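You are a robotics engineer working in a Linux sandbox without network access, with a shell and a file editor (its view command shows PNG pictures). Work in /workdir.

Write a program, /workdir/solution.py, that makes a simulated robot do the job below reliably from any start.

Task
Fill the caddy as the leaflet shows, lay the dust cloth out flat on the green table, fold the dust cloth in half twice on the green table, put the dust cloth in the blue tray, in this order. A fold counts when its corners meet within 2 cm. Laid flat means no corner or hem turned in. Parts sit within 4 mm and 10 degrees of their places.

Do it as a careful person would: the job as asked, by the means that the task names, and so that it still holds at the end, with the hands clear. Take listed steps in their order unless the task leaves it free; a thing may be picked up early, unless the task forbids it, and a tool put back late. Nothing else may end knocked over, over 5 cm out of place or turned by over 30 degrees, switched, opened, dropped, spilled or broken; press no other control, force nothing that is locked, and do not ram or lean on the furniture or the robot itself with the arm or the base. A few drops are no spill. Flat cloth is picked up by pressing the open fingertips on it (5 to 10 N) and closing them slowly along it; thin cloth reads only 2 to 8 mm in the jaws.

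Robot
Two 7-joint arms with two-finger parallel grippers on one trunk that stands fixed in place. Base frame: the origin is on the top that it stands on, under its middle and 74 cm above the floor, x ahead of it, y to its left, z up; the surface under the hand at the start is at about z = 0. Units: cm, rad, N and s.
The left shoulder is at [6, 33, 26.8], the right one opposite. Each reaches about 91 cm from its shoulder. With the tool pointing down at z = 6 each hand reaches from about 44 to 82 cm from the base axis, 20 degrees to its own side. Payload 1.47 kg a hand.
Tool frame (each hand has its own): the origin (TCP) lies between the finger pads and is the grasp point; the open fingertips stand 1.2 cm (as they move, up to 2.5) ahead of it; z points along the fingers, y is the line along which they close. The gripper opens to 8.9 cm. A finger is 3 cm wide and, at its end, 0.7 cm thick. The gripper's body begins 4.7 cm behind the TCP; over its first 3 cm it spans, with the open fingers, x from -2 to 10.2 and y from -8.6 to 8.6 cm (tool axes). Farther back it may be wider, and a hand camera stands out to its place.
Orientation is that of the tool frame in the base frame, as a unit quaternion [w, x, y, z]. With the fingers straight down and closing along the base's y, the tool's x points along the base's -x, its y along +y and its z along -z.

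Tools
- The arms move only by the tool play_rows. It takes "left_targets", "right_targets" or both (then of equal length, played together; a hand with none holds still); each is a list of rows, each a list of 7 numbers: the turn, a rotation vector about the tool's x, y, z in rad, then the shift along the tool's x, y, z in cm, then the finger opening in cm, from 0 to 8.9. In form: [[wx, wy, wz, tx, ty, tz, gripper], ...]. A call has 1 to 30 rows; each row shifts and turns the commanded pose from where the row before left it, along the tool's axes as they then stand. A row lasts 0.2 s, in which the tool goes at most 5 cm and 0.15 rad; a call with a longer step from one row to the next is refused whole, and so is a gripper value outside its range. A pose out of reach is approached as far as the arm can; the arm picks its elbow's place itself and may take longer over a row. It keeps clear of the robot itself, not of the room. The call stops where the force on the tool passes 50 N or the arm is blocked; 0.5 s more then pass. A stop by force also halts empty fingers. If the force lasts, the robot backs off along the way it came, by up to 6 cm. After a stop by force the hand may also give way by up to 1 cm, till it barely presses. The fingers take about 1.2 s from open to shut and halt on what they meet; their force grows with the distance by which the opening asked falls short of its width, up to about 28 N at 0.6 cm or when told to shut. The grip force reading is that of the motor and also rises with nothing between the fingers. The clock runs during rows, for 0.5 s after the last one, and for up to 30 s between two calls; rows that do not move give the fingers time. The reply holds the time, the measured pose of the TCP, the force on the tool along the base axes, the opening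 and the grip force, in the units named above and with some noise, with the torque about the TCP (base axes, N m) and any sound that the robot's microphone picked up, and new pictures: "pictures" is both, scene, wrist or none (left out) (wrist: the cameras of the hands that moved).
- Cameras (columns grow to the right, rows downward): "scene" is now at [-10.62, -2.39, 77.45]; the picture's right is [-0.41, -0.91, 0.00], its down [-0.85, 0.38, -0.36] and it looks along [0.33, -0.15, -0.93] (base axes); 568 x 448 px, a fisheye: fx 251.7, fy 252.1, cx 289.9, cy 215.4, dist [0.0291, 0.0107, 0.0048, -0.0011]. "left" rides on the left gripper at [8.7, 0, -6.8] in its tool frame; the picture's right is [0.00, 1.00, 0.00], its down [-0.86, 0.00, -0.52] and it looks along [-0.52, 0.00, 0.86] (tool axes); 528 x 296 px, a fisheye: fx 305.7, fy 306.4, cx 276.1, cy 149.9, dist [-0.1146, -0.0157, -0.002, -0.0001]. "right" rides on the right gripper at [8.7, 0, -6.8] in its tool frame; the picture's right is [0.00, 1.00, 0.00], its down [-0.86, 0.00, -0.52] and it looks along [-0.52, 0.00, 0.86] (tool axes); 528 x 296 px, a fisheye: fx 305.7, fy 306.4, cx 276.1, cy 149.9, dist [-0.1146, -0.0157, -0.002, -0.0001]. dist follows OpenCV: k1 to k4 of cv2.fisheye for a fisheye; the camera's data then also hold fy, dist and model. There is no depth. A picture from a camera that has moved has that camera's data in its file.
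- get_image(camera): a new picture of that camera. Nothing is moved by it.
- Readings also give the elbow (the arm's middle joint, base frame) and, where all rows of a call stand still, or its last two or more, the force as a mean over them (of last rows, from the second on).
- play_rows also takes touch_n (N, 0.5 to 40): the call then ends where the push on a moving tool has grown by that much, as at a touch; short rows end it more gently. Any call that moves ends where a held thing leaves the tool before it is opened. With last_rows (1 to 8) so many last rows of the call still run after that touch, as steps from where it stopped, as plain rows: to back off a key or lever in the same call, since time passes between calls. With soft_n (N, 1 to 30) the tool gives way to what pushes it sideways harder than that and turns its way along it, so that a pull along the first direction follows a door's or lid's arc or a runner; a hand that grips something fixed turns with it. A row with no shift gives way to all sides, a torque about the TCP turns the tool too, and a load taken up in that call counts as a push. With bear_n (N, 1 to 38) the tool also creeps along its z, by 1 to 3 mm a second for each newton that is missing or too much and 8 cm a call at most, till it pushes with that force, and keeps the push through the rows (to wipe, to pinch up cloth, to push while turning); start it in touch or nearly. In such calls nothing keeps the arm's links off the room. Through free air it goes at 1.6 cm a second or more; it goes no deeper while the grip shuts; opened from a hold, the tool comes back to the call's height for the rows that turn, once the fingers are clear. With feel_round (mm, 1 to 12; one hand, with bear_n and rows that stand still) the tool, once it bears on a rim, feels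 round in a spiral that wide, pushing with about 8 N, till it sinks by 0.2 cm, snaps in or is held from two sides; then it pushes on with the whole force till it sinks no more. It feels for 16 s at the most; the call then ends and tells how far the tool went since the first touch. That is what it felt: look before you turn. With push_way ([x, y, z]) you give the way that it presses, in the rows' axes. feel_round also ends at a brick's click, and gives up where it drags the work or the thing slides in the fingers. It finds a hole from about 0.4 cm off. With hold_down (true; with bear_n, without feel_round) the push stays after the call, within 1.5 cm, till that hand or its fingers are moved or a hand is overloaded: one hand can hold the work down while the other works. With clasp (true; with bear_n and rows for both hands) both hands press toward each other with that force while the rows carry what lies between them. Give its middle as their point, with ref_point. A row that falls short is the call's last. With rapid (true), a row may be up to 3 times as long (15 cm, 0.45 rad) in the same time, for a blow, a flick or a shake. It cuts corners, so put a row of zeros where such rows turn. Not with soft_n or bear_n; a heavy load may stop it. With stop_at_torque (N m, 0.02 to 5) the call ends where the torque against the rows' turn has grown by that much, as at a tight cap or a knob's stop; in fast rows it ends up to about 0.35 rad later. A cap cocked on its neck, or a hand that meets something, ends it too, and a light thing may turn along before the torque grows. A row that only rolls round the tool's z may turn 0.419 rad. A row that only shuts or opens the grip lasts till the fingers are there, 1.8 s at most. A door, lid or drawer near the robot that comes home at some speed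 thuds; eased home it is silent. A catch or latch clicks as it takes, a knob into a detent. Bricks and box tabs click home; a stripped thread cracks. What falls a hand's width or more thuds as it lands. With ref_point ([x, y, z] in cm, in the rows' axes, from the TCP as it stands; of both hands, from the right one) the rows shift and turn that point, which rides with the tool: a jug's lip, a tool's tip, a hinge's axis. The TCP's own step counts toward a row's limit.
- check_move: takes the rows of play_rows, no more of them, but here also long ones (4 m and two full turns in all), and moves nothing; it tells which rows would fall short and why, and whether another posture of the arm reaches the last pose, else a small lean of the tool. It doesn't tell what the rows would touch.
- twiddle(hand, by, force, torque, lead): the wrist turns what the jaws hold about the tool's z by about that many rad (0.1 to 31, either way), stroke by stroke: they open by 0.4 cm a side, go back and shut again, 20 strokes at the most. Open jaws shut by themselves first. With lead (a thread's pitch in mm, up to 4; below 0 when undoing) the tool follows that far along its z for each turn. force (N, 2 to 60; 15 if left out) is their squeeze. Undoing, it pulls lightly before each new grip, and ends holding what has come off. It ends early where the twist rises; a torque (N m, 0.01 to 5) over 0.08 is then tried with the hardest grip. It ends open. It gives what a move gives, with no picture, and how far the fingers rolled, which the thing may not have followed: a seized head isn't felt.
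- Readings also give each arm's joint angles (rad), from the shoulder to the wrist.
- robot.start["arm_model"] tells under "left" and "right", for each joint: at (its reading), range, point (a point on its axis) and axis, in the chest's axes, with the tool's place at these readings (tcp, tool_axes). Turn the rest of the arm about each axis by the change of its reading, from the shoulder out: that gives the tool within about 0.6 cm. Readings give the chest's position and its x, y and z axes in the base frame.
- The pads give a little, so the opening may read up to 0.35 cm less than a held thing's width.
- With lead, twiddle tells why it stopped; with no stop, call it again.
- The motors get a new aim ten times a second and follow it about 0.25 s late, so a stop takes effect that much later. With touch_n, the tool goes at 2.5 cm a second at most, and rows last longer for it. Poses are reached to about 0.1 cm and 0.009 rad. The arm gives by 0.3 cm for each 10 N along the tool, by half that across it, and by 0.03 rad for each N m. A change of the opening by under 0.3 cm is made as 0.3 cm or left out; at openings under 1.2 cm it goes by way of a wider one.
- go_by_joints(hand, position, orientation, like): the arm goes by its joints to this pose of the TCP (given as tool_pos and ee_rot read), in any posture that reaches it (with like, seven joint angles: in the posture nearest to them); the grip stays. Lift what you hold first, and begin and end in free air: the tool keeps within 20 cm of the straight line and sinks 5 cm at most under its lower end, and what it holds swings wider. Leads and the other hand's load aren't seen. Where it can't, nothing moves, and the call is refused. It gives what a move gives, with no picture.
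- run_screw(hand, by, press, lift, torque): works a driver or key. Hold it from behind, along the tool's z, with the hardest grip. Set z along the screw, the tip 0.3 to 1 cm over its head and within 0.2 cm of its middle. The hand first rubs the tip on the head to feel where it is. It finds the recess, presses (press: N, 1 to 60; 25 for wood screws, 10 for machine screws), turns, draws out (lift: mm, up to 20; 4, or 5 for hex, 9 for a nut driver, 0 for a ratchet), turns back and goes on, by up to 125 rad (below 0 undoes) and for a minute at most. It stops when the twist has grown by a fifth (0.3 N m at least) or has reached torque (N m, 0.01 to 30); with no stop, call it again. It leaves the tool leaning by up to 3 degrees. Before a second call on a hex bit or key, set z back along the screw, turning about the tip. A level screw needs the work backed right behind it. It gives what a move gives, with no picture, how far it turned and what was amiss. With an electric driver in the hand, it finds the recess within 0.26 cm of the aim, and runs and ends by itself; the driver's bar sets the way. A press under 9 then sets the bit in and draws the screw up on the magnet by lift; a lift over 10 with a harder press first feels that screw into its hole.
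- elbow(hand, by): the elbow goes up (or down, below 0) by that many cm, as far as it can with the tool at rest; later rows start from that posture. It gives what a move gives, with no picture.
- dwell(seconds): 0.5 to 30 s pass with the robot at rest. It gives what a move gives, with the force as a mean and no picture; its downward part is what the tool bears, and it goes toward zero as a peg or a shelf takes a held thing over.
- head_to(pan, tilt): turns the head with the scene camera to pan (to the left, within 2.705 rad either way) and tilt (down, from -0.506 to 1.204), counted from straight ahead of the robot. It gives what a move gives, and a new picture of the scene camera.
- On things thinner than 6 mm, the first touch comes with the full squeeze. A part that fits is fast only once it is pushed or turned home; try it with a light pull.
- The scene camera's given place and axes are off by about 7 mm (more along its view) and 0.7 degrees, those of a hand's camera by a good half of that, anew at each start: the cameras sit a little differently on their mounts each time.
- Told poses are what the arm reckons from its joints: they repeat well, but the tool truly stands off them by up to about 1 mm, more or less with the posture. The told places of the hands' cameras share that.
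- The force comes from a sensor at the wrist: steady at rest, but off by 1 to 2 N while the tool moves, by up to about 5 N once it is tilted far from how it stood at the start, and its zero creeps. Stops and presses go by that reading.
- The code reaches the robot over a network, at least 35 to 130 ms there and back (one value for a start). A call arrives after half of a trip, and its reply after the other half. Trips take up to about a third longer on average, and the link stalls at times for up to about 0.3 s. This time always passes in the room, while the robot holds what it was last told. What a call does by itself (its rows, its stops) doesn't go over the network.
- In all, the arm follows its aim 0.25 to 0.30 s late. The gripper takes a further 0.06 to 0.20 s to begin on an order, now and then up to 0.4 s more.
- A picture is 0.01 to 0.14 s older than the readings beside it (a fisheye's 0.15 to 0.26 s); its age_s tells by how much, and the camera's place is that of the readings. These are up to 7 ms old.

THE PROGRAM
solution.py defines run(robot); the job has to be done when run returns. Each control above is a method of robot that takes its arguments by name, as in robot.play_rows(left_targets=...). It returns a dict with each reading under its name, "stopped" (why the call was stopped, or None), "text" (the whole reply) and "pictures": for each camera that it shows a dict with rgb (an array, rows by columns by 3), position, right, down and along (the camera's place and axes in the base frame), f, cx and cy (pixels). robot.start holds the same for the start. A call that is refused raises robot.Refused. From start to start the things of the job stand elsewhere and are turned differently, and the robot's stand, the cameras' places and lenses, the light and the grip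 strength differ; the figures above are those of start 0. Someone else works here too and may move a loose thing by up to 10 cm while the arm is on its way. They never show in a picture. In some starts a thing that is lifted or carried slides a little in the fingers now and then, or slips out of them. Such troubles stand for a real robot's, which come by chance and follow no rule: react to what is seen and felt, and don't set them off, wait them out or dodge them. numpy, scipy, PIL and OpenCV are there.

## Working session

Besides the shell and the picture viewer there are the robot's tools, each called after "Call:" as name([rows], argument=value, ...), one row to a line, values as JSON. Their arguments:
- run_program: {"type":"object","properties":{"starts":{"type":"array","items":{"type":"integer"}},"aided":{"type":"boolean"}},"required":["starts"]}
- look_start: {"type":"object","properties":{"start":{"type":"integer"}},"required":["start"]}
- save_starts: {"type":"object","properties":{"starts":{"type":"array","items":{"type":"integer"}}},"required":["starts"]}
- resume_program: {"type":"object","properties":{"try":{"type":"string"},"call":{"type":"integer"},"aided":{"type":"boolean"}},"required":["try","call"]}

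Start 0 reads:
t: 0.0
left_tool_pos: [46.25, -1.37, 31.57]
left_ee_rot: [0.0, 0.001, 1.0, 0.0]
left_ft_force: [0.0, 0.0, 0.0]
left_wrist_torque: [0.0, 0.0, 0.0]
left_grip_width: 8.88
left_finger_force: 0.1
left_joint angles: [0.443, 0.182, 0.297, 1.578, -0.054, 1.391, -2.398]
left_elbow: [14.58, 27.21, 54.71]
right_tool_pos: [6.86, -73.04, 35.12]
right_ee_rot: [0.0, 0.0, 1.0, 0.0]
right_ft_force: [0.0, 0.0, 0.0]
right_wrist_torque: [0.0, 0.0, 0.0]
right_grip_width: 8.88
right_finger_force: 0.1
right_joint angles: [-1.51, -0.262, -0.033, 1.96, -0.009, 1.443, 1.6]
right_elbow: [5.69, -30.52, 56.51]
chest position: [0.01, -0.01, 26.8]
chest axes: [[1.0, 0.0, 0.0], [0.0, 1.0, 0.0], [0.0, 0.0, 1.0]]
head pan, tilt: [-0.417, 1.201]
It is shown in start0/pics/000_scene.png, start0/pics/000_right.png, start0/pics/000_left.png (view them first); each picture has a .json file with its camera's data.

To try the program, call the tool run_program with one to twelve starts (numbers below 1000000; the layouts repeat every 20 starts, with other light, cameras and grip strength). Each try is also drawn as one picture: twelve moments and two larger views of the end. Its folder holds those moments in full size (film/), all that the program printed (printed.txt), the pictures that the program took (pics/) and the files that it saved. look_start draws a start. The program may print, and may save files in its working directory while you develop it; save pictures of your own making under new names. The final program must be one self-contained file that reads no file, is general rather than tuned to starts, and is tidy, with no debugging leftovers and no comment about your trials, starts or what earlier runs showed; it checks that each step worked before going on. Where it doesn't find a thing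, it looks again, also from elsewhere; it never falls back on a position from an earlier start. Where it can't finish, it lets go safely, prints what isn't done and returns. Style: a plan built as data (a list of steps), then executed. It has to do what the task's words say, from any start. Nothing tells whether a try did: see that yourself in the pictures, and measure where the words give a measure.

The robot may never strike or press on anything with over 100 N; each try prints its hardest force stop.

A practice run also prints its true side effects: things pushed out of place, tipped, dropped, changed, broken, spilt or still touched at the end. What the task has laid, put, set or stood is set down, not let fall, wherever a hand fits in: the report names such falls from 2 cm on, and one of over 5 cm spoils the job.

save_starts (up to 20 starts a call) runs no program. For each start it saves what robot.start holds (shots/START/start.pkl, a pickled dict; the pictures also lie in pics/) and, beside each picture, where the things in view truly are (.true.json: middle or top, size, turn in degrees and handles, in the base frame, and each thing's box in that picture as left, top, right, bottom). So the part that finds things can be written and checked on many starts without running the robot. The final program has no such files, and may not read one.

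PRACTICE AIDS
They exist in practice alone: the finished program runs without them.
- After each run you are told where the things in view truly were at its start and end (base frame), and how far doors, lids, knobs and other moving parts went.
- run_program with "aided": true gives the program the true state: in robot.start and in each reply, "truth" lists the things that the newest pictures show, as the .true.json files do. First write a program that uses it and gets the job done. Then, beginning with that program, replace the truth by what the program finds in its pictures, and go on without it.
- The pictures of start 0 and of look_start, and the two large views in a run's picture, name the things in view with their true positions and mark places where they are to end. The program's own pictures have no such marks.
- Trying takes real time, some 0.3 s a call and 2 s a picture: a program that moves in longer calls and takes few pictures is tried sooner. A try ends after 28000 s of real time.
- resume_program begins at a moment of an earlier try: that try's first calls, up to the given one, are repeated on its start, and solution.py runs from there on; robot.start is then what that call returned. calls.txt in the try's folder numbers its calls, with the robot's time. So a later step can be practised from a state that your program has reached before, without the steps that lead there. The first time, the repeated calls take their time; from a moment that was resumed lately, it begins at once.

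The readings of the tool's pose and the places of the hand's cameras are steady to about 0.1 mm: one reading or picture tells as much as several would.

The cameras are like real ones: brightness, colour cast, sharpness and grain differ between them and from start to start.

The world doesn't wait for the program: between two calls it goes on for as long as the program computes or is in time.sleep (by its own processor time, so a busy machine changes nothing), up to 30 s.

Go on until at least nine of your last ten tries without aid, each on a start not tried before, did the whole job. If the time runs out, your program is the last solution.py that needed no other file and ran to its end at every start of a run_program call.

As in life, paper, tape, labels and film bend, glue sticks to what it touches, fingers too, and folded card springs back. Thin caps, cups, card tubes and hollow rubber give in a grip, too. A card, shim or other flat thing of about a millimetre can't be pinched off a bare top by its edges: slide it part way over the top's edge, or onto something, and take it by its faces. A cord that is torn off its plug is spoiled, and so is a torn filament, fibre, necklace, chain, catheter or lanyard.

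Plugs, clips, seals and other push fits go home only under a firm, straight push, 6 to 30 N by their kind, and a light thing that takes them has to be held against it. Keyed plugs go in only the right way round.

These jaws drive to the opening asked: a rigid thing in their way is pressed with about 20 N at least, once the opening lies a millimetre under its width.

```bash
cd /workdir; ls -laR . | head -50; cat start0/pics/*.json; nproc; free -g; python3 -c "import cv2, numpy, scipy; print(cv2.__version__, numpy.__version__, scipy.__version__)"; pip list 2>/dev/null
```

```text
.:
total 16
drwxr-xr-x  4 agent agent 4096 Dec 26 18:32 .
drwxr-xr-x 22 root  root  4096 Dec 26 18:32 ..
drwxr-xr-x  2 agent agent 4096 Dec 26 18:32 pics
drwxr-xr-x  3 agent agent 4096 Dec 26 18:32 start0

./pics:
total 8
drwxr-xr-x 2 agent agent 4096 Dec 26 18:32 .
drwxr-xr-x 4 agent agent 4096 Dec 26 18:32 ..

./start0:
total 12
drwxr-xr-x 3 agent agent 4096 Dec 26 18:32 .
drwxr-xr-x 4 agent agent 4096 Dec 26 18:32 ..
drwxr-xr-x 2 agent agent 4096 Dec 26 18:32 pics

./start0/pics:
total 756
drwxr-xr-x 2 agent agent   4096 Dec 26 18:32 .
drwxr-xr-x 3 agent agent   4096 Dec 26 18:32 ..
-rw-r--r-- 1 agent agent    271 Jan  1  1970 000_left.json
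-rw-r--r-- 1 agent agent 202531 Jan  1  1970 000_left.png
-rw-r--r-- 1 agent agent    268 Jan  1  1970 000_right.json
-rw-r--r-- 1 agent agent 213215 Jan  1  1970 000_right.png
-rw-r--r-- 1 agent agent    270 Jan  1  1970 000_scene.json
-rw-r--r-- 1 agent agent 330215 Jan  1  1970 000_scene.png
{"position": [37.57, -1.38, 38.27], "right": [0.0022, 1.0, 0.0005], "down": [0.8559, -0.0021, 0.5172], "along": [0.5172, -0.0008, -0.8559], "f": 305.7, "cx": 276.1, "cy": 149.9, "fy": 306.4, "dist": [-0.1146, -0.0157, -0.002, -0.0001], "model": "fisheye", "age_s": 0.187}{"position": [-1.85, -72.97, 41.88], "right": [0.0008, 1.0, 0.0005], "down": [0.8557, -0.001, 0.5175], "along": [0.5175, -0.0, -0.8557], "f": 305.7, "cx": 276.1, "cy": 149.9, "fy": 306.4, "dist": [-0.1146, -0.0157, -0.002, -0.0001], "model": "fisheye", "age_s": 0.223}{"position": [-10.62, -2.39, 77.45], "right": [-0.4057, -0.914, 0.0], "down": [-0.8519, 0.3781, -0.3624], "along": [0.3312, -0.147, -0.932], "f": 251.7, "cx": 289.9, "cy": 215.4, "fy": 252.1, "dist": [0.0291, 0.0107, 0.0048, -0.0011], "model": "fisheye", "age_s": 0.243}2
               total        used        free      shared  buff/cache   available
Mem:               3           0           3           0           0           3
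Swap:              0           0           0
4.12.0 2.3.5 1.16.1
```

View /workdir/start0/pics/000_scene.png

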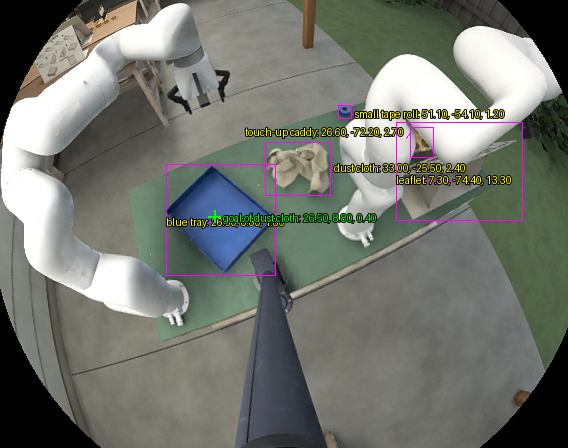

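View /workdir/start0/pics/000_right.png

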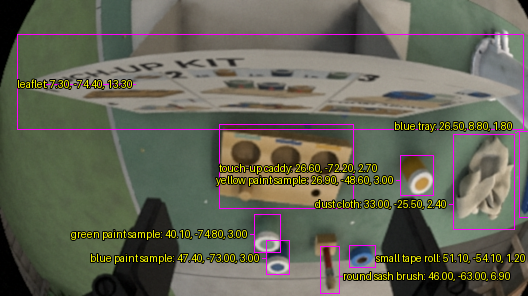

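View /workdir/start0/pics/000_left.png

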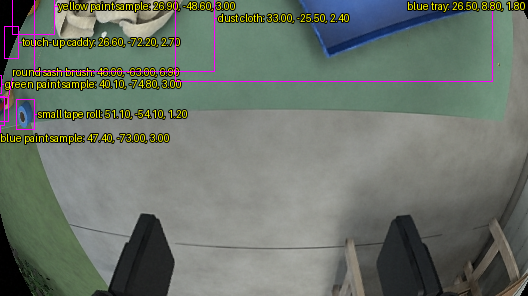

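Call:
save_starts(starts=[0,1,2,3,4,5,6,7,8,9,10,11,12,13,14,15,16,17,18,19])

```text
shots/0: start.pkl, pics/000_scene.true.json, pics/000_right.true.json, pics/000_left.true.json
shots/1: start.pkl, pics/000_scene.true.json, pics/000_right.true.json, pics/000_left.true.json
shots/2: start.pkl, pics/000_scene.true.json, pics/000_right.true.json, pics/000_left.true.json
shots/3: start.pkl, pics/000_scene.true.json, pics/000_right.true.json, pics/000_left.true.json
shots/4: start.pkl, pics/000_scene.true.json, pics/000_right.true.json, pics/000_left.true.json
shots/5: start.pkl, pics/000_scene.true.json, pics/000_right.true.json, pics/000_left.true.json
shots/6: start.pkl, pics/000_scene.true.json, pics/000_right.true.json, pics/000_left.true.json
shots/7: start.pkl, pics/000_scene.true.json, pics/000_right.true.json, pics/000_left.true.json
shots/8: start.pkl, pics/000_scene.true.json, pics/000_right.true.json, pics/000_left.true.json
shots/9: start.pkl, pics/000_scene.true.json, pics/000_right.true.json, pics/000_left.true.json
shots/10: start.pkl, pics/000_scene.true.json, pics/000_right.true.json, pics/000_left.true.json
shots/11: start.pkl, pics/000_scene.true.json, pics/000_right.true.json, pics/000_left.true.json
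shots/12: start.pkl, pics/000_scene.true.json, pics/000_right.true.json, pics/000_left.true.json
shots/13: start.pkl, pics/000_scene.true.json, pics/000_right.true.json, pics/000_left.true.json
shots/14: start.pkl, pics/000_scene.true.json, pics/000_right.true.json, pics/000_left.true.json
shots/15: start.pkl, pics/000_scene.true.json, pics/000_right.true.json, pics/000_left.true.json
shots/16: start.pkl, pics/000_scene.true.json, pics/000_right.true.json, pics/000_left.true.json
shots/17: start.pkl, pics/000_scene.true.json, pics/000_right.true.json, pics/000_left.true.json
shots/18: start.pkl, pics/000_scene.true.json, pics/000_right.true.json, pics/000_left.true.json
shots/19: start.pkl, pics/000_scene.true.json, pics/000_right.true.json, pics/000_left.true.json
```

Call:
look_start(start=1)

```text
t: 0.0
left_tool_pos: [46.14, -3.33, 23.79]
left_ee_rot: [0.0, 0.0, 1.0, 0.0]
left_ft_force: [0.0, 0.0, 0.0]
left_wrist_torque: [0.0, 0.0, 0.0]
left_grip_width: 8.88
left_finger_force: 0.0
left_joint angles: [0.607, 0.236, 0.143, 1.721, -0.037, 1.189, -2.381]
left_elbow: [15.3, 25.61, 54.1]
right_tool_pos: [6.86, -73.02, 33.34]
right_ee_rot: [0.0, 0.0, 1.0, 0.0]
right_ft_force: [0.0, 0.0, 0.0]
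right_wrist_torque: [0.0, 0.0, 0.0]
right_grip_width: 8.88
right_finger_force: 0.0
right_joint angles: [-1.525, -0.267, -0.023, 2.014, -0.005, 1.393, 1.597]
right_elbow: [5.81, -30.4, 56.49]
chest position: [-0.0, 0.0, 26.81]
chest axes: [[1.0, 0.0004, 0.0], [-0.0004, 1.0, 0.0], [0.0, 0.0, 1.0]]
head pan, tilt: [-0.133, 1.201]
pictures: runs/002_start1/pics/000_scene.png, runs/002_start1/pics/000_right.png, runs/002_start1/pics/000_left.png
```

```bash
cd /workdir; python3 -c "
import json,pickle
for s in range(20):
    d=pickle.load(open(f'shots/{s}/start.pkl','rb'))
    print('== start',s,d['left_tool_pos'],d['right_tool_pos'],d['head pan, tilt'],d['chest position'], d['chest axes'][0])
    seen={}
    for c in ['scene','right','left']:
        for t in json.load(open(f'shots/{s}/pics/000_{c}.true.json'))['things']:
            seen[(t['name'],'centre' in t)]=t
    for k,t in seen.items():
        print('   ',{a:b for a,b in t.items() if a not in('box','foot_top_z','tilt','corners')})
" | sed "s/'//g" | cut -c1-230 > /tmp/all.txt; head -130 /tmp/all.txt
```

```text
== start 0 [46.25, -1.37, 31.57] [6.86, -73.04, 35.12] [-0.417, 1.201] [0.01, -0.01, 26.8] [1.0, 0.0, 0.0]
    {name: touch-up caddy, centre: [26.6, -72.2, 2.7], size: [20.0, 12.4, 5.4], yaw: 82.0}
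    {name: green paint sample, centre: [40.1, -74.8, 3.0], size: [4.6, 4.6, 6.0], yaw: 171.0}
    {name: blue paint sample, centre: [47.4, -73.0, 3.0], size: [4.6, 4.6, 6.0], yaw: 150.0}
    {name: yellow paint sample, centre: [26.9, -48.6, 3.0], size: [4.6, 4.6, 6.0], yaw: 2.0}
    {name: small tape roll, centre: [51.1, -54.1, 1.2], size: [5.2, 4.9, 2.4], yaw: -79.0}
    {name: round sash brush, centre: [46.0, -63.0, 6.9], size: [2.1, 2.1, 12.5], yaw: 90.0}
    {name: dust cloth, centre: [33.0, -25.5, 2.4], top_z: 7.0, own_corners: [[36.5, -13.3, 0.4], [27.0, -15.6, 1.7], [22.8, -23.0, 0.1], [36.8, -32.9, 0.1]], lies_open: 0.22}
    {name: green table, top: [24.0, -30.0, 0.0], size: [142.0, 58.0], yaw: 90.0}
    {name: blue tray, top: [26.5, 8.8, 0.4], size: [23.0, 30.0], yaw: 116.0}
    {name: leaflet, centre: [7.3, -74.4, 13.3], size: [42.0, 19.3, 26.5], yaw: 89.0}
    {name: blue tray, centre: [26.5, 8.8, 1.8], size: [24.0, 31.0, 3.5], yaw: 116.0}
== start 1 [46.14, -3.33, 23.79] [6.86, -73.02, 33.34] [-0.133, 1.201] [-0.0, 0.0, 26.81] [1.0, 0.0004, 0.0]
    {name: touch-up caddy, centre: [33.1, -88.0, 2.7], size: [20.0, 12.4, 5.4], yaw: 171.0}
    {name: green paint sample, centre: [25.6, -62.1, 3.0], size: [4.6, 4.6, 6.0], yaw: -79.0}
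    {name: blue paint sample, centre: [43.2, -71.7, 3.0], size: [4.6, 4.6, 6.0], yaw: -43.0}
    {name: yellow paint sample, centre: [39.5, -44.3, 3.0], size: [4.6, 4.6, 6.0], yaw: 11.0}
    {name: small tape roll, centre: [29.7, -75.7, 1.2], size: [5.2, 4.9, 2.4], yaw: 169.0}
    {name: round sash brush, centre: [46.0, -63.0, 6.9], size: [2.1, 2.1, 12.5], yaw: 90.0}
    {name: dust cloth, centre: [31.5, -35.2, 2.2], top_z: 6.4, own_corners: [[32.9, -22.0, 1.4], [24.6, -28.2, 0.1], [23.1, -34.3, 0.1], [38.1, -42.5, 1.0]], lies_open: 0.23}
    {name: green table, top: [24.0, -30.0, 0.0], size: [142.0, 58.0], yaw: 90.0}
    {name: blue tray, top: [26.1, 8.9, 0.4], size: [23.0, 30.0], yaw: 77.0}
    {name: leaflet, centre: [7.5, -67.5, 13.3], size: [42.0, 19.3, 26.5], yaw: 85.0}
    {name: blue tray, centre: [26.1, 8.9, 1.8], size: [24.0, 31.0, 3.5], yaw: 77.0}
== start 2 [31.69, -4.72, 36.8] [6.8, -73.03, 26.92] [-0.171, 1.162] [0.0, -0.02, 26.78] [1.0, 0.0, 0.0]
    {name: touch-up caddy, centre: [24.6, -72.6, 2.7], size: [20.0, 12.4, 5.4], yaw: 81.0}
    {name: green paint sample, centre: [48.9, -56.8, 3.0], size: [4.6, 4.6, 6.0], yaw: -151.0}
    {name: blue paint sample, centre: [36.8, -76.6, 3.0], size: [4.6, 4.6, 6.0], yaw: 170.0}
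    {name: yellow paint sample, centre: [47.7, -81.2, 3.0], size: [4.6, 4.6, 6.0], yaw: 69.0}
    {name: small tape roll, centre: [30.8, -92.2, 1.2], size: [5.2, 4.9, 2.4], yaw: -123.0}
    {name: round sash brush, centre: [46.0, -63.0, 6.9], size: [2.1, 2.1, 12.5], yaw: 90.0}
    {name: dust cloth, centre: [30.4, -30.3, 2.3], top_z: 6.6, own_corners: [[42.2, -20.5, 1.0], [29.6, -17.8, 0.1], [23.8, -23.6, 0.3], [30.2, -38.3, 0.1]], lies_open: 0.24}
    {name: green table, top: [24.0, -30.0, 0.0], size: [142.0, 58.0], yaw: 90.0}
    {name: blue tray, top: [30.3, 8.7, 0.4], size: [23.0, 30.0], yaw: 86.0}
    {name: leaflet, centre: [5.1, -79.0, 13.3], size: [42.0, 19.3, 26.5], yaw: 90.0}
    {name: blue tray, centre: [30.3, 8.7, 1.8], size: [24.0, 31.0, 3.5], yaw: 86.0}
== start 3 [38.89, -4.64, 32.71] [6.91, -73.01, 36.74] [0.091, 0.963] [0.01, -0.01, 26.81] [1.0, 0.0004, 0.0]
    {name: touch-up caddy, centre: [24.1, -62.4, 2.7], size: [20.0, 12.4, 5.4], yaw: 83.0}
    {name: green paint sample, centre: [42.5, -78.0, 3.0], size: [4.6, 4.6, 6.0], yaw: 52.0}
    {name: blue paint sample, centre: [43.0, -42.0, 3.0], size: [4.6, 4.6, 6.0], yaw: -106.0}
    {name: yellow paint sample, centre: [36.9, -57.7, 3.0], size: [4.6, 4.6, 6.0], yaw: -135.0}
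    {name: small tape roll, centre: [47.8, -59.2, 1.2], size: [5.2, 4.9, 2.4], yaw: -169.0}
    {name: round sash brush, centre: [46.0, -53.0, 6.9], size: [2.1, 2.1, 12.5], yaw: 90.0}
    {name: dust cloth, centre: [29.3, -24.2, 2.4], top_z: 7.1, own_corners: [[40.2, -14.4, 0.5], [27.5, -13.0, 0.1], [23.5, -18.0, 0.1], [27.0, -32.5, 0.5]], lies_open: 0.22}
    {name: green table, top: [24.0, -20.0, 0.0], size: [142.0, 58.0], yaw: 90.0}
    {name: blue tray, top: [23.3, 9.7, 0.4], size: [23.0, 30.0], yaw: 94.0}
    {name: leaflet, centre: [5.2, -69.0, 13.3], size: [42.0, 19.3, 26.5], yaw: 90.0}
    {name: blue tray, centre: [23.3, 9.7, 1.8], size: [24.0, 31.0, 3.5], yaw: 94.0}
== start 4 [38.59, -6.58, 34.09] [6.87, -73.04, 34.42] [0.002, 1.063] [-0.01, -0.02, 26.81] [1.0, 0.0004, 0.0]
    {name: touch-up caddy, centre: [34.8, -80.1, 2.7], size: [20.0, 12.4, 5.4], yaw: 93.0}
    {name: green paint sample, centre: [49.0, -44.6, 3.0], size: [4.6, 4.6, 6.0], yaw: 170.0}
    {name: blue paint sample, centre: [53.4, -63.7, 3.0], size: [4.6, 4.6, 6.0], yaw: -153.0}
    {name: yellow paint sample, centre: [33.2, -64.0, 3.0], size: [4.6, 4.6, 6.0], yaw: 54.0}
    {name: small tape roll, centre: [48.5, -78.6, 1.2], size: [5.2, 4.9, 2.4], yaw: 94.0}
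    {name: round sash brush, centre: [46.0, -63.0, 6.9], size: [2.1, 2.1, 12.5], yaw: 90.0}
    {name: dust cloth, centre: [29.4, -34.5, 2.2], top_z: 7.6, own_corners: [[42.1, -25.4, 0.4], [29.1, -21.7, 0.1], [24.7, -26.8, 0.1], [29.5, -45.3, 0.3]], lies_open: 0.24}
    {name: green table, top: [24.0, -30.0, 0.0], size: [142.0, 58.0], yaw: 90.0}
    {name: blue tray, top: [27.1, 10.3, 0.4], size: [23.0, 30.0], yaw: 77.0}
    {name: leaflet, centre: [13.8, -77.4, 13.3], size: [42.0, 19.3, 26.5], yaw: 95.0}
    {name: blue tray, centre: [27.1, 10.3, 1.8], size: [24.0, 31.0, 3.5], yaw: 77.0}
== start 5 [38.82, -5.13, 31.68] [6.87, -73.03, 36.77] [-0.113, 0.935] [0.02, 0.02, 26.81] [1.0, 0.0004, 0.0]
    {name: touch-up caddy, centre: [31.4, -50.1, 2.7], size: [20.0, 12.4, 5.4], yaw: 111.0}
    {name: green paint sample, centre: [46.1, -45.1, 3.0], size: [4.6, 4.6, 6.0], yaw: -11.0}
    {name: blue paint sample, centre: [41.0, -66.9, 3.0], size: [4.6, 4.6, 6.0], yaw: 17.0}
    {name: yellow paint sample, centre: [49.2, -62.8, 3.0], size: [4.6, 4.6, 6.0], yaw: 113.0}
    {name: small tape roll, centre: [27.9, -74.7, 1.2], size: [5.2, 4.9, 2.4], yaw: -68.0}
    {name: round sash brush, centre: [46.0, -53.0, 6.9], size: [2.1, 2.1, 12.5], yaw: 90.0}
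    {name: dust cloth, centre: [30.7, -23.2, 1.9], top_z: 6.6, own_corners: [[40.0, -11.8, 0.5], [27.7, -12.0, 0.1], [23.4, -21.3, 2.8], [28.5, -30.3, 0.2]], lies_open: 0.31}
    {name: green table, top: [24.0, -20.0, 0.0], size: [142.0, 58.0], yaw: 90.0}
    {name: blue tray, top: [32.2, 22.9, 0.4], size: [23.0, 30.0], yaw: 76.0}
    {name: leaflet, centre: [8.6, -62.7, 13.3], size: [42.0, 19.3, 26.5], yaw: 94.0}
    {name: blue tray, centre: [32.2, 22.9, 1.8], size: [24.0, 31.0, 3.5], yaw: 76.0}
== start 6 [31.7, -4.75, 36.76] [6.8, -73.02, 35.68] [0.054, 0.819] [0.01, 0.0, 26.79] [1.0, 0.0, 0.0]
    {name: touch-up caddy, centre: [21.1, -56.6, 2.7], size: [20.0, 12.4, 5.4], yaw: 92.0}
    {name: green paint sample, centre: [29.3, -76.5, 3.0], size: [4.6, 4.6, 6.0], yaw: -38.0}
    {name: blue paint sample, centre: [34.4, -64.3, 3.0], size: [4.6, 4.6, 6.0], yaw: -23.0}
    {name: yellow paint sample, centre: [38.5, -75.0, 3.0], size: [4.6, 4.6, 6.0], yaw: 95.0}
    {name: small tape roll, centre: [34.3, -44.5, 1.2], size: [5.2, 4.9, 2.4], yaw: -70.0}
    {name: round sash brush, centre: [41.0, -58.0, 6.9], size: [2.1, 2.1, 12.5], yaw: 90.0}
    {name: dust cloth, centre: [29.9, -31.1, 2.2], top_z: 7.1, own_corners: [[35.0, -19.1, 0.1], [25.2, -20.7, 0.1], [21.4, -27.0, 0.1], [31.0, -39.5, 0.1]], lies_open: 0.24}
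    {name: green table, top: [19.0, -25.0, 0.0], size: [142.0, 58.0], yaw: 90.0}
    {name: blue tray, top: [26.4, 14.3, 0.4], size: [23.0, 30.0], yaw: 95.0}
    {name: leaflet, centre: [1.3, -72.0, 13.3], size: [42.0, 19.3, 26.5], yaw: 93.0}
    {name: blue tray, centre: [26.4, 14.3, 1.8], size: [24.0, 31.0, 3.5], yaw: 95.0}
== start 7 [38.81, -5.05, 28.12] [6.83, -73.04, 35.27] [0.059, 0.766] [-0.01, -0.0, 26.79] [1.0, 0.0, 0.0]
    {name: touch-up caddy, centre: [23.6, -55.1, 2.7], size: [20.0, 12.4, 5.4], yaw: -85.0}
    {name: green paint sample, centre: [45.5, -75.7, 3.0], size: [4.6, 4.6, 6.0], yaw: -117.0}
    {name: blue paint sample, centre: [49.7, -67.2, 3.0], size: [4.6, 4.6, 6.0], yaw: -161.0}
    {name: yellow paint sample, centre: [21.6, -72.1, 3.0], size: [4.6, 4.6, 6.0], yaw: -140.0}
    {name: small tape roll, centre: [37.4, -50.9, 1.2], size: [5.2, 4.9, 2.4], yaw: -93.0}
    {name: round sash brush, centre: [46.0, -53.0, 6.9], size: [2.1, 2.1, 12.5], yaw: 90.0}
    {name: dust cloth, centre: [31.4, -26.9, 1.9], top_z: 6.5, own_corners: [[36.5, -14.3, 0.4], [27.3, -16.1, 2.0], [23.9, -26.4, 2.2], [31.9, -34.7, 0.1]], lies_open: 0.28}
    {name: green table, top: [24.0, -20.0, 0.0], size: [142.0, 58.0], yaw: 90.0}
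    {name: blue tray, top: [28.4, 8.6, 0.4], size: [23.0, 30.0], yaw: 87.0}
    {name: leaflet, centre: [5.1, -69.0, 13.3], size: [42.0, 19.3, 26.5], yaw: 90.0}
    {name: blue tray, centre: [28.4, 8.6, 1.8], size: [24.0, 31.0, 3.5], yaw: 87.0}
== start 8 [31.85, -3.12, 36.8] [6.84, -73.04, 35.91] [-0.367, 1.126] [-0.01, -0.01, 26.78] [1.0, 0.0004, 0.0]
    {name: touch-up caddy, centre: [25.4, -58.4, 2.7], size: [20.0, 12.4, 5.4], yaw: 88.0}
    {name: green paint sample, centre: [37.6, -53.9, 3.0], size: [4.6, 4.6, 6.0], yaw: -114.0}
    {name: blue paint sample, centre: [41.9, -40.2, 3.0], size: [4.6, 4.6, 6.0], yaw: -14.0}
    {name: yellow paint sample, centre: [41.1, -65.1, 3.0], size: [4.6, 4.6, 6.0], yaw: 56.0}
    {name: small tape roll, centre: [44.0, -73.5, 1.2], size: [5.2, 4.9, 2.4], yaw: -35.0}
    {name: round sash brush, centre: [46.0, -53.0, 6.9], size: [2.1, 2.1, 12.5], yaw: 90.0}
    {name: dust cloth, centre: [33.2, -24.1, 2.2], top_z: 6.7, own_corners: [[37.9, -12.5, 1.2], [27.1, -14.7, 0.1], [22.3, -20.4, 0.1], [33.3, -31.2, 0.1]], lies_open: 0.23}
    {name: green table, top: [24.0, -20.0, 0.0], size: [142.0, 58.0], yaw: 90.0}
    {name: blue tray, top: [33.6, 25.1, 0.4], size: [23.0, 30.0], yaw: 107.0}
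    {name: leaflet, centre: [6.4, -66.9, 13.3], size: [42.0, 19.3, 26.5], yaw: 88.0}
== start 9 [46.19, -1.83, 26.07] [35.61, -50.44, 26.84] [0.133, 0.815] [-0.01, -0.0, 26.82] [1.0, 0.0, 0.0]
    {name: touch-up caddy, centre: [24.0, -63.8, 2.7], size: [20.0, 12.4, 5.4], yaw: 96.0}
    {name: green paint sample, centre: [42.6, -38.0, 3.0], size: [4.6, 4.6, 6.0], yaw: 178.0}
    {name: blue paint sample, centre: [48.7, -63.2, 3.0], size: [4.6, 4.6, 6.0], yaw: 91.0}
    {name: yellow paint sample, centre: [50.3, -42.5, 3.0], size: [4.6, 4.6, 6.0], yaw: 164.0}
    {name: small tape roll, centre: [41.6, -66.5, 1.2], size: [5.2, 4.9, 2.4], yaw: 4.0}
    {name: round sash brush, centre: [46.0, -53.0, 6.9], size: [2.1, 2.1, 12.5], yaw: 90.0}
    {name: dust cloth, centre: [31.2, -20.7, 2.1], top_z: 6.0, own_corners: [[34.4, -8.9, 1.5], [25.4, -12.1, 0.1], [24.5, -16.8, 0.1], [34.1, -30.1, 1.3]], lies_open: 0.23}
    {name: green table, top: [24.0, -20.0, 0.0], size: [142.0, 58.0], yaw: 90.0}
    {name: blue tray, top: [25.1, 10.3, 0.4], size: [23.0, 30.0], yaw: 105.0}
    {name: blue tray, centre: [25.1, 10.3, 1.8], size: [24.0, 31.0, 3.5], yaw: 105.0}
    {name: leaflet, centre: [5.4, -69.1, 13.3], size: [42.0, 19.3, 26.5], yaw: 91.0}
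== start 10 [38.74, -5.59, 29.1] [6.83, -73.05, 28.83] [-0.339, 1.201] [0.01, 0.01, 26.81] [1.0, 0.0, 0.0]
    {name: touch-up caddy, centre: [27.3, -48.0, 2.7], size: [20.0, 12.4, 5.4], yaw: 96.0}
    {name: green paint sample, centre: [39.0, -49.1, 3.0], size: [4.6, 4.6, 6.0], yaw: -105.0}
    {name: blue paint sample, centre: [46.3, -72.8, 3.0], size: [4.6, 4.6, 6.0], yaw: -58.0}
    {name: yellow paint sample, centre: [33.4, -64.4, 3.0], size: [4.6, 4.6, 6.0], yaw: 87.0}
    {name: small tape roll, centre: [43.7, -61.7, 1.2], size: [5.2, 4.9, 2.4], yaw: 149.0}
    {name: round sash brush, centre: [46.0, -53.0, 6.9], size: [2.1, 2.1, 12.5], yaw: 90.0}
    {name: dust cloth, centre: [34.5, -18.2, 2.1], top_z: 7.2, own_corners: [[37.0, -5.5, 0.9], [27.9, -11.2, 0.1], [26.8, -15.7, 0.3], [40.7, -27.5, 0.1]], lies_open: 0.26}
    {name: green table, top: [24.0, -20.0, 0.0], size: [142.0, 58.0], yaw: 90.0}
    {name: blue tray, top: [26.6, 12.0, 0.4], size: [23.0, 30.0], yaw: 88.0}
    {name: leaflet, centre: [5.1, -69.0, 13.3], size: [42.0, 19.3, 26.5], yaw: 90.0}
```

```bash
cd /workdir; mkdir -p my; python3 -c "
import cv2,numpy as np
for k in range(2):
  ims=[cv2.imread(f'shots/{s}/pics/000_right.png') for s in range(k*10,k*10+10)]
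  ims=[cv2.resize(i,(528,296)) for i in ims]+[np.zeros((296,528,3),np.uint8)]*2
  cv2.imwrite(f'my/right{k}.png',np.vstack([np.hstack(ims[i*3:i*3+3]) for i in range(4)]))
  ims=[cv2.imread(f'shots/{s}/pics/000_scene.png') for s in range(k*10,k*10+10)]
  ims=[cv2.resize(i,(568,448))[:330] for i in ims]+[np.zeros((330,568,3),np.uint8)]*2
  cv2.imwrite(f'my/scene{k}.png',np.vstack([np.hstack(ims[i*3:i*3+3]) for i in range(4)]))
"; python3 -m pip list 2>/dev/null; python3 -c "
import pkgutil; print([m.name for m in pkgutil.iter_modules() if 'site-packages' in str(m.module_finder)])"
```

```text
['OpenGL', 'PIL', 'absl', 'etils', 'fsspec', 'glfw', 'importlib_resources', 'mujoco', 'numpy', 'scipy', 'typing_extensions', 'zipp']
```

```bash
cd /workdir; tail -n +131 /tmp/all.txt | grep -v "blue tray, top" | sed 's/size: \[4.6, 4.6, 6.0\], //; s/name: //' | cut -c1-190
```

```text
    {blue tray, centre: [26.6, 12.0, 1.8], size: [24.0, 31.0, 3.5], yaw: 88.0}
== start 11 [38.7, -6.18, 33.52] [6.84, -73.04, 30.85] [-0.496, 1.096] [-0.0, 0.01, 26.79] [1.0, 0.0004, 0.0]
    {touch-up caddy, centre: [32.7, -79.0, 2.7], size: [20.0, 12.4, 5.4], yaw: 96.0}
    {green paint sample, centre: [32.0, -48.2, 3.0], yaw: 89.0}
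    {blue paint sample, centre: [38.8, -51.0, 3.0], yaw: 113.0}
    {yellow paint sample, centre: [20.9, -47.5, 3.0], yaw: -148.0}
    {small tape roll, centre: [47.7, -78.0, 1.2], size: [5.2, 4.9, 2.4], yaw: -131.0}
    {round sash brush, centre: [46.0, -63.0, 6.9], size: [2.1, 2.1, 12.5], yaw: 90.0}
    {dust cloth, centre: [29.6, -36.5, 2.4], top_z: 7.0, own_corners: [[35.4, -24.4, 0.5], [24.4, -26.8, 0.1], [24.1, -34.2, 1.6], [29.9, -45.3, 0.3]], lies_open: 0.2}
    {green table, top: [24.0, -30.0, 0.0], size: [142.0, 58.0], yaw: 90.0}
    {leaflet, centre: [9.0, -75.2, 13.3], size: [42.0, 19.3, 26.5], yaw: 92.0}
    {blue tray, centre: [29.9, -0.3, 1.8], size: [24.0, 31.0, 3.5], yaw: 94.0}
== start 12 [50.51, -0.99, 26.11] [6.83, -73.02, 27.61] [-0.038, 0.867] [-0.02, -0.01, 26.8] [1.0, 0.0, 0.0]
    {touch-up caddy, centre: [25.5, -52.1, 2.7], size: [20.0, 12.4, 5.4], yaw: 90.0}
    {green paint sample, centre: [44.8, -38.8, 3.0], yaw: -87.0}
    {blue paint sample, centre: [44.1, -74.1, 3.0], yaw: -135.0}
    {yellow paint sample, centre: [38.1, -64.7, 3.0], yaw: 148.0}
    {small tape roll, centre: [39.0, -47.3, 1.2], size: [5.2, 4.9, 2.4], yaw: 69.0}
    {round sash brush, centre: [46.0, -53.0, 6.9], size: [2.1, 2.1, 12.5], yaw: 90.0}
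    {dust cloth, centre: [33.6, -20.1, 2.4], top_z: 6.6, own_corners: [[36.4, -6.9, 0.4], [27.1, -11.4, 0.1], [20.7, -18.7, 1.2], [35.7, -28.1, 0.1]], lies_open: 0.23}
    {green table, top: [24.0, -20.0, 0.0], size: [142.0, 58.0], yaw: 90.0}
    {leaflet, centre: [5.1, -69.0, 13.3], size: [42.0, 19.3, 26.5], yaw: 90.0}
    {blue tray, centre: [33.2, 14.7, 1.8], size: [24.0, 31.0, 3.5], yaw: 101.0}
== start 13 [38.71, -6.11, 30.91] [18.57, -70.95, 34.06] [-0.093, 1.185] [0.0, -0.03, 26.8] [1.0, 0.0, 0.0]
    {touch-up caddy, centre: [25.3, -74.0, 2.7], size: [20.0, 12.4, 5.4], yaw: -98.0}
    {green paint sample, centre: [37.0, -52.6, 3.0], yaw: 24.0}
    {blue paint sample, centre: [44.9, -58.3, 3.0], yaw: -87.0}
    {yellow paint sample, centre: [40.8, -44.0, 3.0], yaw: -90.0}
    {small tape roll, centre: [44.8, -69.6, 1.2], size: [5.2, 4.9, 2.4], yaw: 114.0}
    {round sash brush, centre: [46.0, -53.0, 6.9], size: [2.1, 2.1, 12.5], yaw: 90.0}
    {dust cloth, centre: [24.0, -17.0, 2.2], top_z: 7.9, own_corners: [[30.5, -5.1, 1.2], [19.1, -7.1, 0.1], [16.0, -13.7, 0.1], [23.4, -25.2, 1.9]], lies_open: 0.22}
    {green table, top: [24.0, -20.0, 0.0], size: [142.0, 58.0], yaw: 90.0}
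    {leaflet, centre: [5.1, -69.0, 13.3], size: [42.0, 19.3, 26.5], yaw: 90.0}
    {blue tray, centre: [27.8, 11.5, 1.8], size: [24.0, 31.0, 3.5], yaw: 79.0}
== start 14 [46.26, -1.88, 34.19] [6.85, -73.01, 32.29] [0.021, 1.112] [-0.0, 0.01, 26.78] [1.0, 0.0004, 0.0]
    {touch-up caddy, centre: [23.9, -53.0, 2.7], size: [20.0, 12.4, 5.4], yaw: 85.0}
    {green paint sample, centre: [35.8, -35.4, 3.0], yaw: -48.0}
    {blue paint sample, centre: [42.7, -46.2, 3.0], yaw: -22.0}
    {yellow paint sample, centre: [39.7, -61.4, 3.0], yaw: 8.0}
    {small tape roll, centre: [35.3, -71.9, 1.2], size: [5.2, 4.9, 2.4], yaw: -136.0}
    {round sash brush, centre: [46.0, -53.0, 6.9], size: [2.1, 2.1, 12.5], yaw: 90.0}
    {dust cloth, centre: [29.0, -20.8, 2.3], top_z: 7.2, own_corners: [[30.8, -8.4, 0.8], [21.1, -13.1, 0.1], [18.3, -16.9, 0.1], [33.3, -28.4, 0.2]], lies_open: 0.24}
    {green table, top: [24.0, -20.0, 0.0], size: [142.0, 58.0], yaw: 90.0}
    {leaflet, centre: [5.2, -69.0, 13.3], size: [42.0, 19.3, 26.5], yaw: 90.0}
    {blue tray, centre: [31.5, 11.7, 1.8], size: [24.0, 31.0, 3.5], yaw: 117.0}
== start 15 [46.29, -0.96, 29.61] [6.84, -73.03, 34.01] [-0.529, 1.201] [0.0, -0.0, 26.79] [1.0, 0.0, 0.0]
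    {touch-up caddy, centre: [27.5, -84.5, 2.7], size: [20.0, 12.4, 5.4], yaw: 175.0}
    {green paint sample, centre: [40.2, -69.9, 3.0], yaw: 32.0}
    {blue paint sample, centre: [46.4, -84.5, 3.0], yaw: -76.0}
    {yellow paint sample, centre: [17.3, -51.1, 3.0], yaw: -22.0}
    {small tape roll, centre: [50.9, -76.1, 1.2], size: [5.2, 4.9, 2.4], yaw: 91.0}
    {round sash brush, centre: [46.0, -63.0, 6.9], size: [2.1, 2.1, 12.5], yaw: 90.0}
    {dust cloth, centre: [31.3, -26.0, 2.1], top_z: 6.1, own_corners: [[36.7, -13.1, 0.2], [24.6, -16.3, 0.1], [19.6, -20.6, 0.1], [31.7, -33.1, 0.1]], lies_open: 0.25}
    {green table, top: [24.0, -30.0, 0.0], size: [142.0, 58.0], yaw: 90.0}
    {leaflet, centre: [5.1, -79.0, 13.3], size: [42.0, 19.3, 26.5], yaw: 90.0}
    {blue tray, centre: [25.1, 4.7, 1.8], size: [24.0, 31.0, 3.5], yaw: 101.0}
== start 16 [45.66, -7.45, 27.31] [6.86, -73.04, 36.35] [0.087, 0.888] [-0.0, -0.01, 26.78] [1.0, 0.0004, 0.0]
    {touch-up caddy, centre: [40.8, -41.4, 2.7], size: [20.0, 12.4, 5.4], yaw: 172.0}
    {green paint sample, centre: [35.4, -60.4, 3.0], yaw: -166.0}
    {blue paint sample, centre: [17.2, -43.3, 3.0], yaw: -70.0}
    {yellow paint sample, centre: [40.8, -71.7, 3.0], yaw: 167.0}
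    {small tape roll, centre: [22.9, -62.9, 1.2], size: [5.2, 4.9, 2.4], yaw: 73.0}
    {round sash brush, centre: [46.0, -53.0, 6.9], size: [2.1, 2.1, 12.5], yaw: 90.0}
    {dust cloth, centre: [27.6, -17.3, 2.3], top_z: 7.2, own_corners: [[34.5, -6.6, 0.2], [23.1, -8.9, 0.1], [20.9, -11.8, 0.1], [25.7, -27.4, 0.2]], lies_open: 0.22}
    {green table, top: [24.0, -20.0, 0.0], size: [142.0, 58.0], yaw: 90.0}
    {leaflet, centre: [5.2, -69.0, 13.3], size: [42.0, 19.3, 26.5], yaw: 90.0}
    {blue tray, centre: [25.4, 12.3, 1.8], size: [24.0, 31.0, 3.5], yaw: 79.0}
== start 17 [38.82, -5.36, 32.76] [6.86, -73.06, 33.31] [-0.581, 1.164] [-0.02, -0.01, 26.76] [1.0, 0.0, 0.0]
    {touch-up caddy, centre: [27.4, -69.3, 2.7], size: [20.0, 12.4, 5.4], yaw: 106.0}
    {green paint sample, centre: [21.5, -46.0, 3.0], yaw: -80.0}
    {blue paint sample, centre: [43.0, -73.1, 3.0], yaw: -90.0}
    {yellow paint sample, centre: [35.6, -45.6, 3.0], yaw: 152.0}
    {small tape roll, centre: [38.1, -89.9, 1.2], size: [5.2, 4.9, 2.4], yaw: -86.0}
    {round sash brush, centre: [46.0, -63.0, 6.9], size: [2.1, 2.1, 12.5], yaw: 90.0}
    {dust cloth, centre: [28.5, -34.4, 2.4], top_z: 6.6, own_corners: [[40.0, -26.1, 0.3], [27.6, -23.7, 1.0], [19.9, -28.6, 0.1], [26.9, -43.6, 0.1]], lies_open: 0.22}
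    {green table, top: [24.0, -30.0, 0.0], size: [142.0, 58.0], yaw: 90.0}
    {leaflet, centre: [6.6, -78.0, 13.3], size: [42.0, 19.3, 26.5], yaw: 89.0}
    {blue tray, centre: [23.9, 3.1, 1.8], size: [24.0, 31.0, 3.5], yaw: 81.0}
== start 18 [39.03, -3.35, 28.07] [6.82, -73.04, 31.94] [0.019, 1.157] [0.0, -0.02, 26.79] [1.0, 0.0, 0.0]
    {touch-up caddy, centre: [23.8, -58.8, 2.7], size: [20.0, 12.4, 5.4], yaw: 97.0}
    {green paint sample, centre: [35.4, -37.7, 3.0], yaw: 155.0}
    {blue paint sample, centre: [39.3, -62.2, 3.0], yaw: 19.0}
    {yellow paint sample, centre: [45.5, -38.9, 3.0], yaw: 166.0}
    {small tape roll, centre: [36.5, -76.4, 1.2], size: [5.2, 4.9, 2.4], yaw: -17.0}
    {round sash brush, centre: [46.0, -53.0, 6.9], size: [2.1, 2.1, 12.5], yaw: 90.0}
    {dust cloth, centre: [33.4, -23.7, 2.6], top_z: 10.2, own_corners: [[44.9, -15.6, 1.3], [32.5, -13.4, 0.1], [28.5, -18.8, 0.1], [31.4, -31.4, 1.9]], lies_open: 0.22}
    {green table, top: [24.0, -20.0, 0.0], size: [142.0, 58.0], yaw: 90.0}
    {leaflet, centre: [5.1, -69.0, 13.3], size: [42.0, 19.3, 26.5], yaw: 90.0}
    {blue tray, centre: [27.3, 7.3, 1.8], size: [24.0, 31.0, 3.5], yaw: 79.0}
== start 19 [46.33, -1.41, 29.03] [6.82, -73.02, 34.33] [0.033, 1.019] [0.01, -0.01, 26.81] [1.0, 0.0, 0.0]
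    {touch-up caddy, centre: [30.2, -71.5, 2.7], size: [20.0, 12.4, 5.4], yaw: 61.0}
    {green paint sample, centre: [45.8, -81.4, 3.0], yaw: -73.0}
    {blue paint sample, centre: [46.1, -72.2, 3.0], yaw: -110.0}
    {yellow paint sample, centre: [37.7, -43.6, 3.0], yaw: -78.0}
    {small tape roll, centre: [46.4, -51.1, 1.2], size: [5.2, 4.9, 2.4], yaw: -110.0}
    {round sash brush, centre: [46.0, -63.0, 6.9], size: [2.1, 2.1, 12.5], yaw: 90.0}
    {dust cloth, centre: [31.1, -31.8, 1.8], top_z: 5.2, own_corners: [[32.8, -18.9, 1.6], [24.2, -24.7, 0.1], [24.5, -30.1, 0.4], [38.0, -41.4, 0.5]], lies_open: 0.25}
    {green table, top: [24.0, -30.0, 0.0], size: [142.0, 58.0], yaw: 90.0}
    {leaflet, centre: [6.9, -72.1, 13.3], size: [42.0, 19.3, 26.5], yaw: 90.0}
    {blue tray, centre: [31.6, 11.9, 1.8], size: [24.0, 31.0, 3.5], yaw: 72.0}
```

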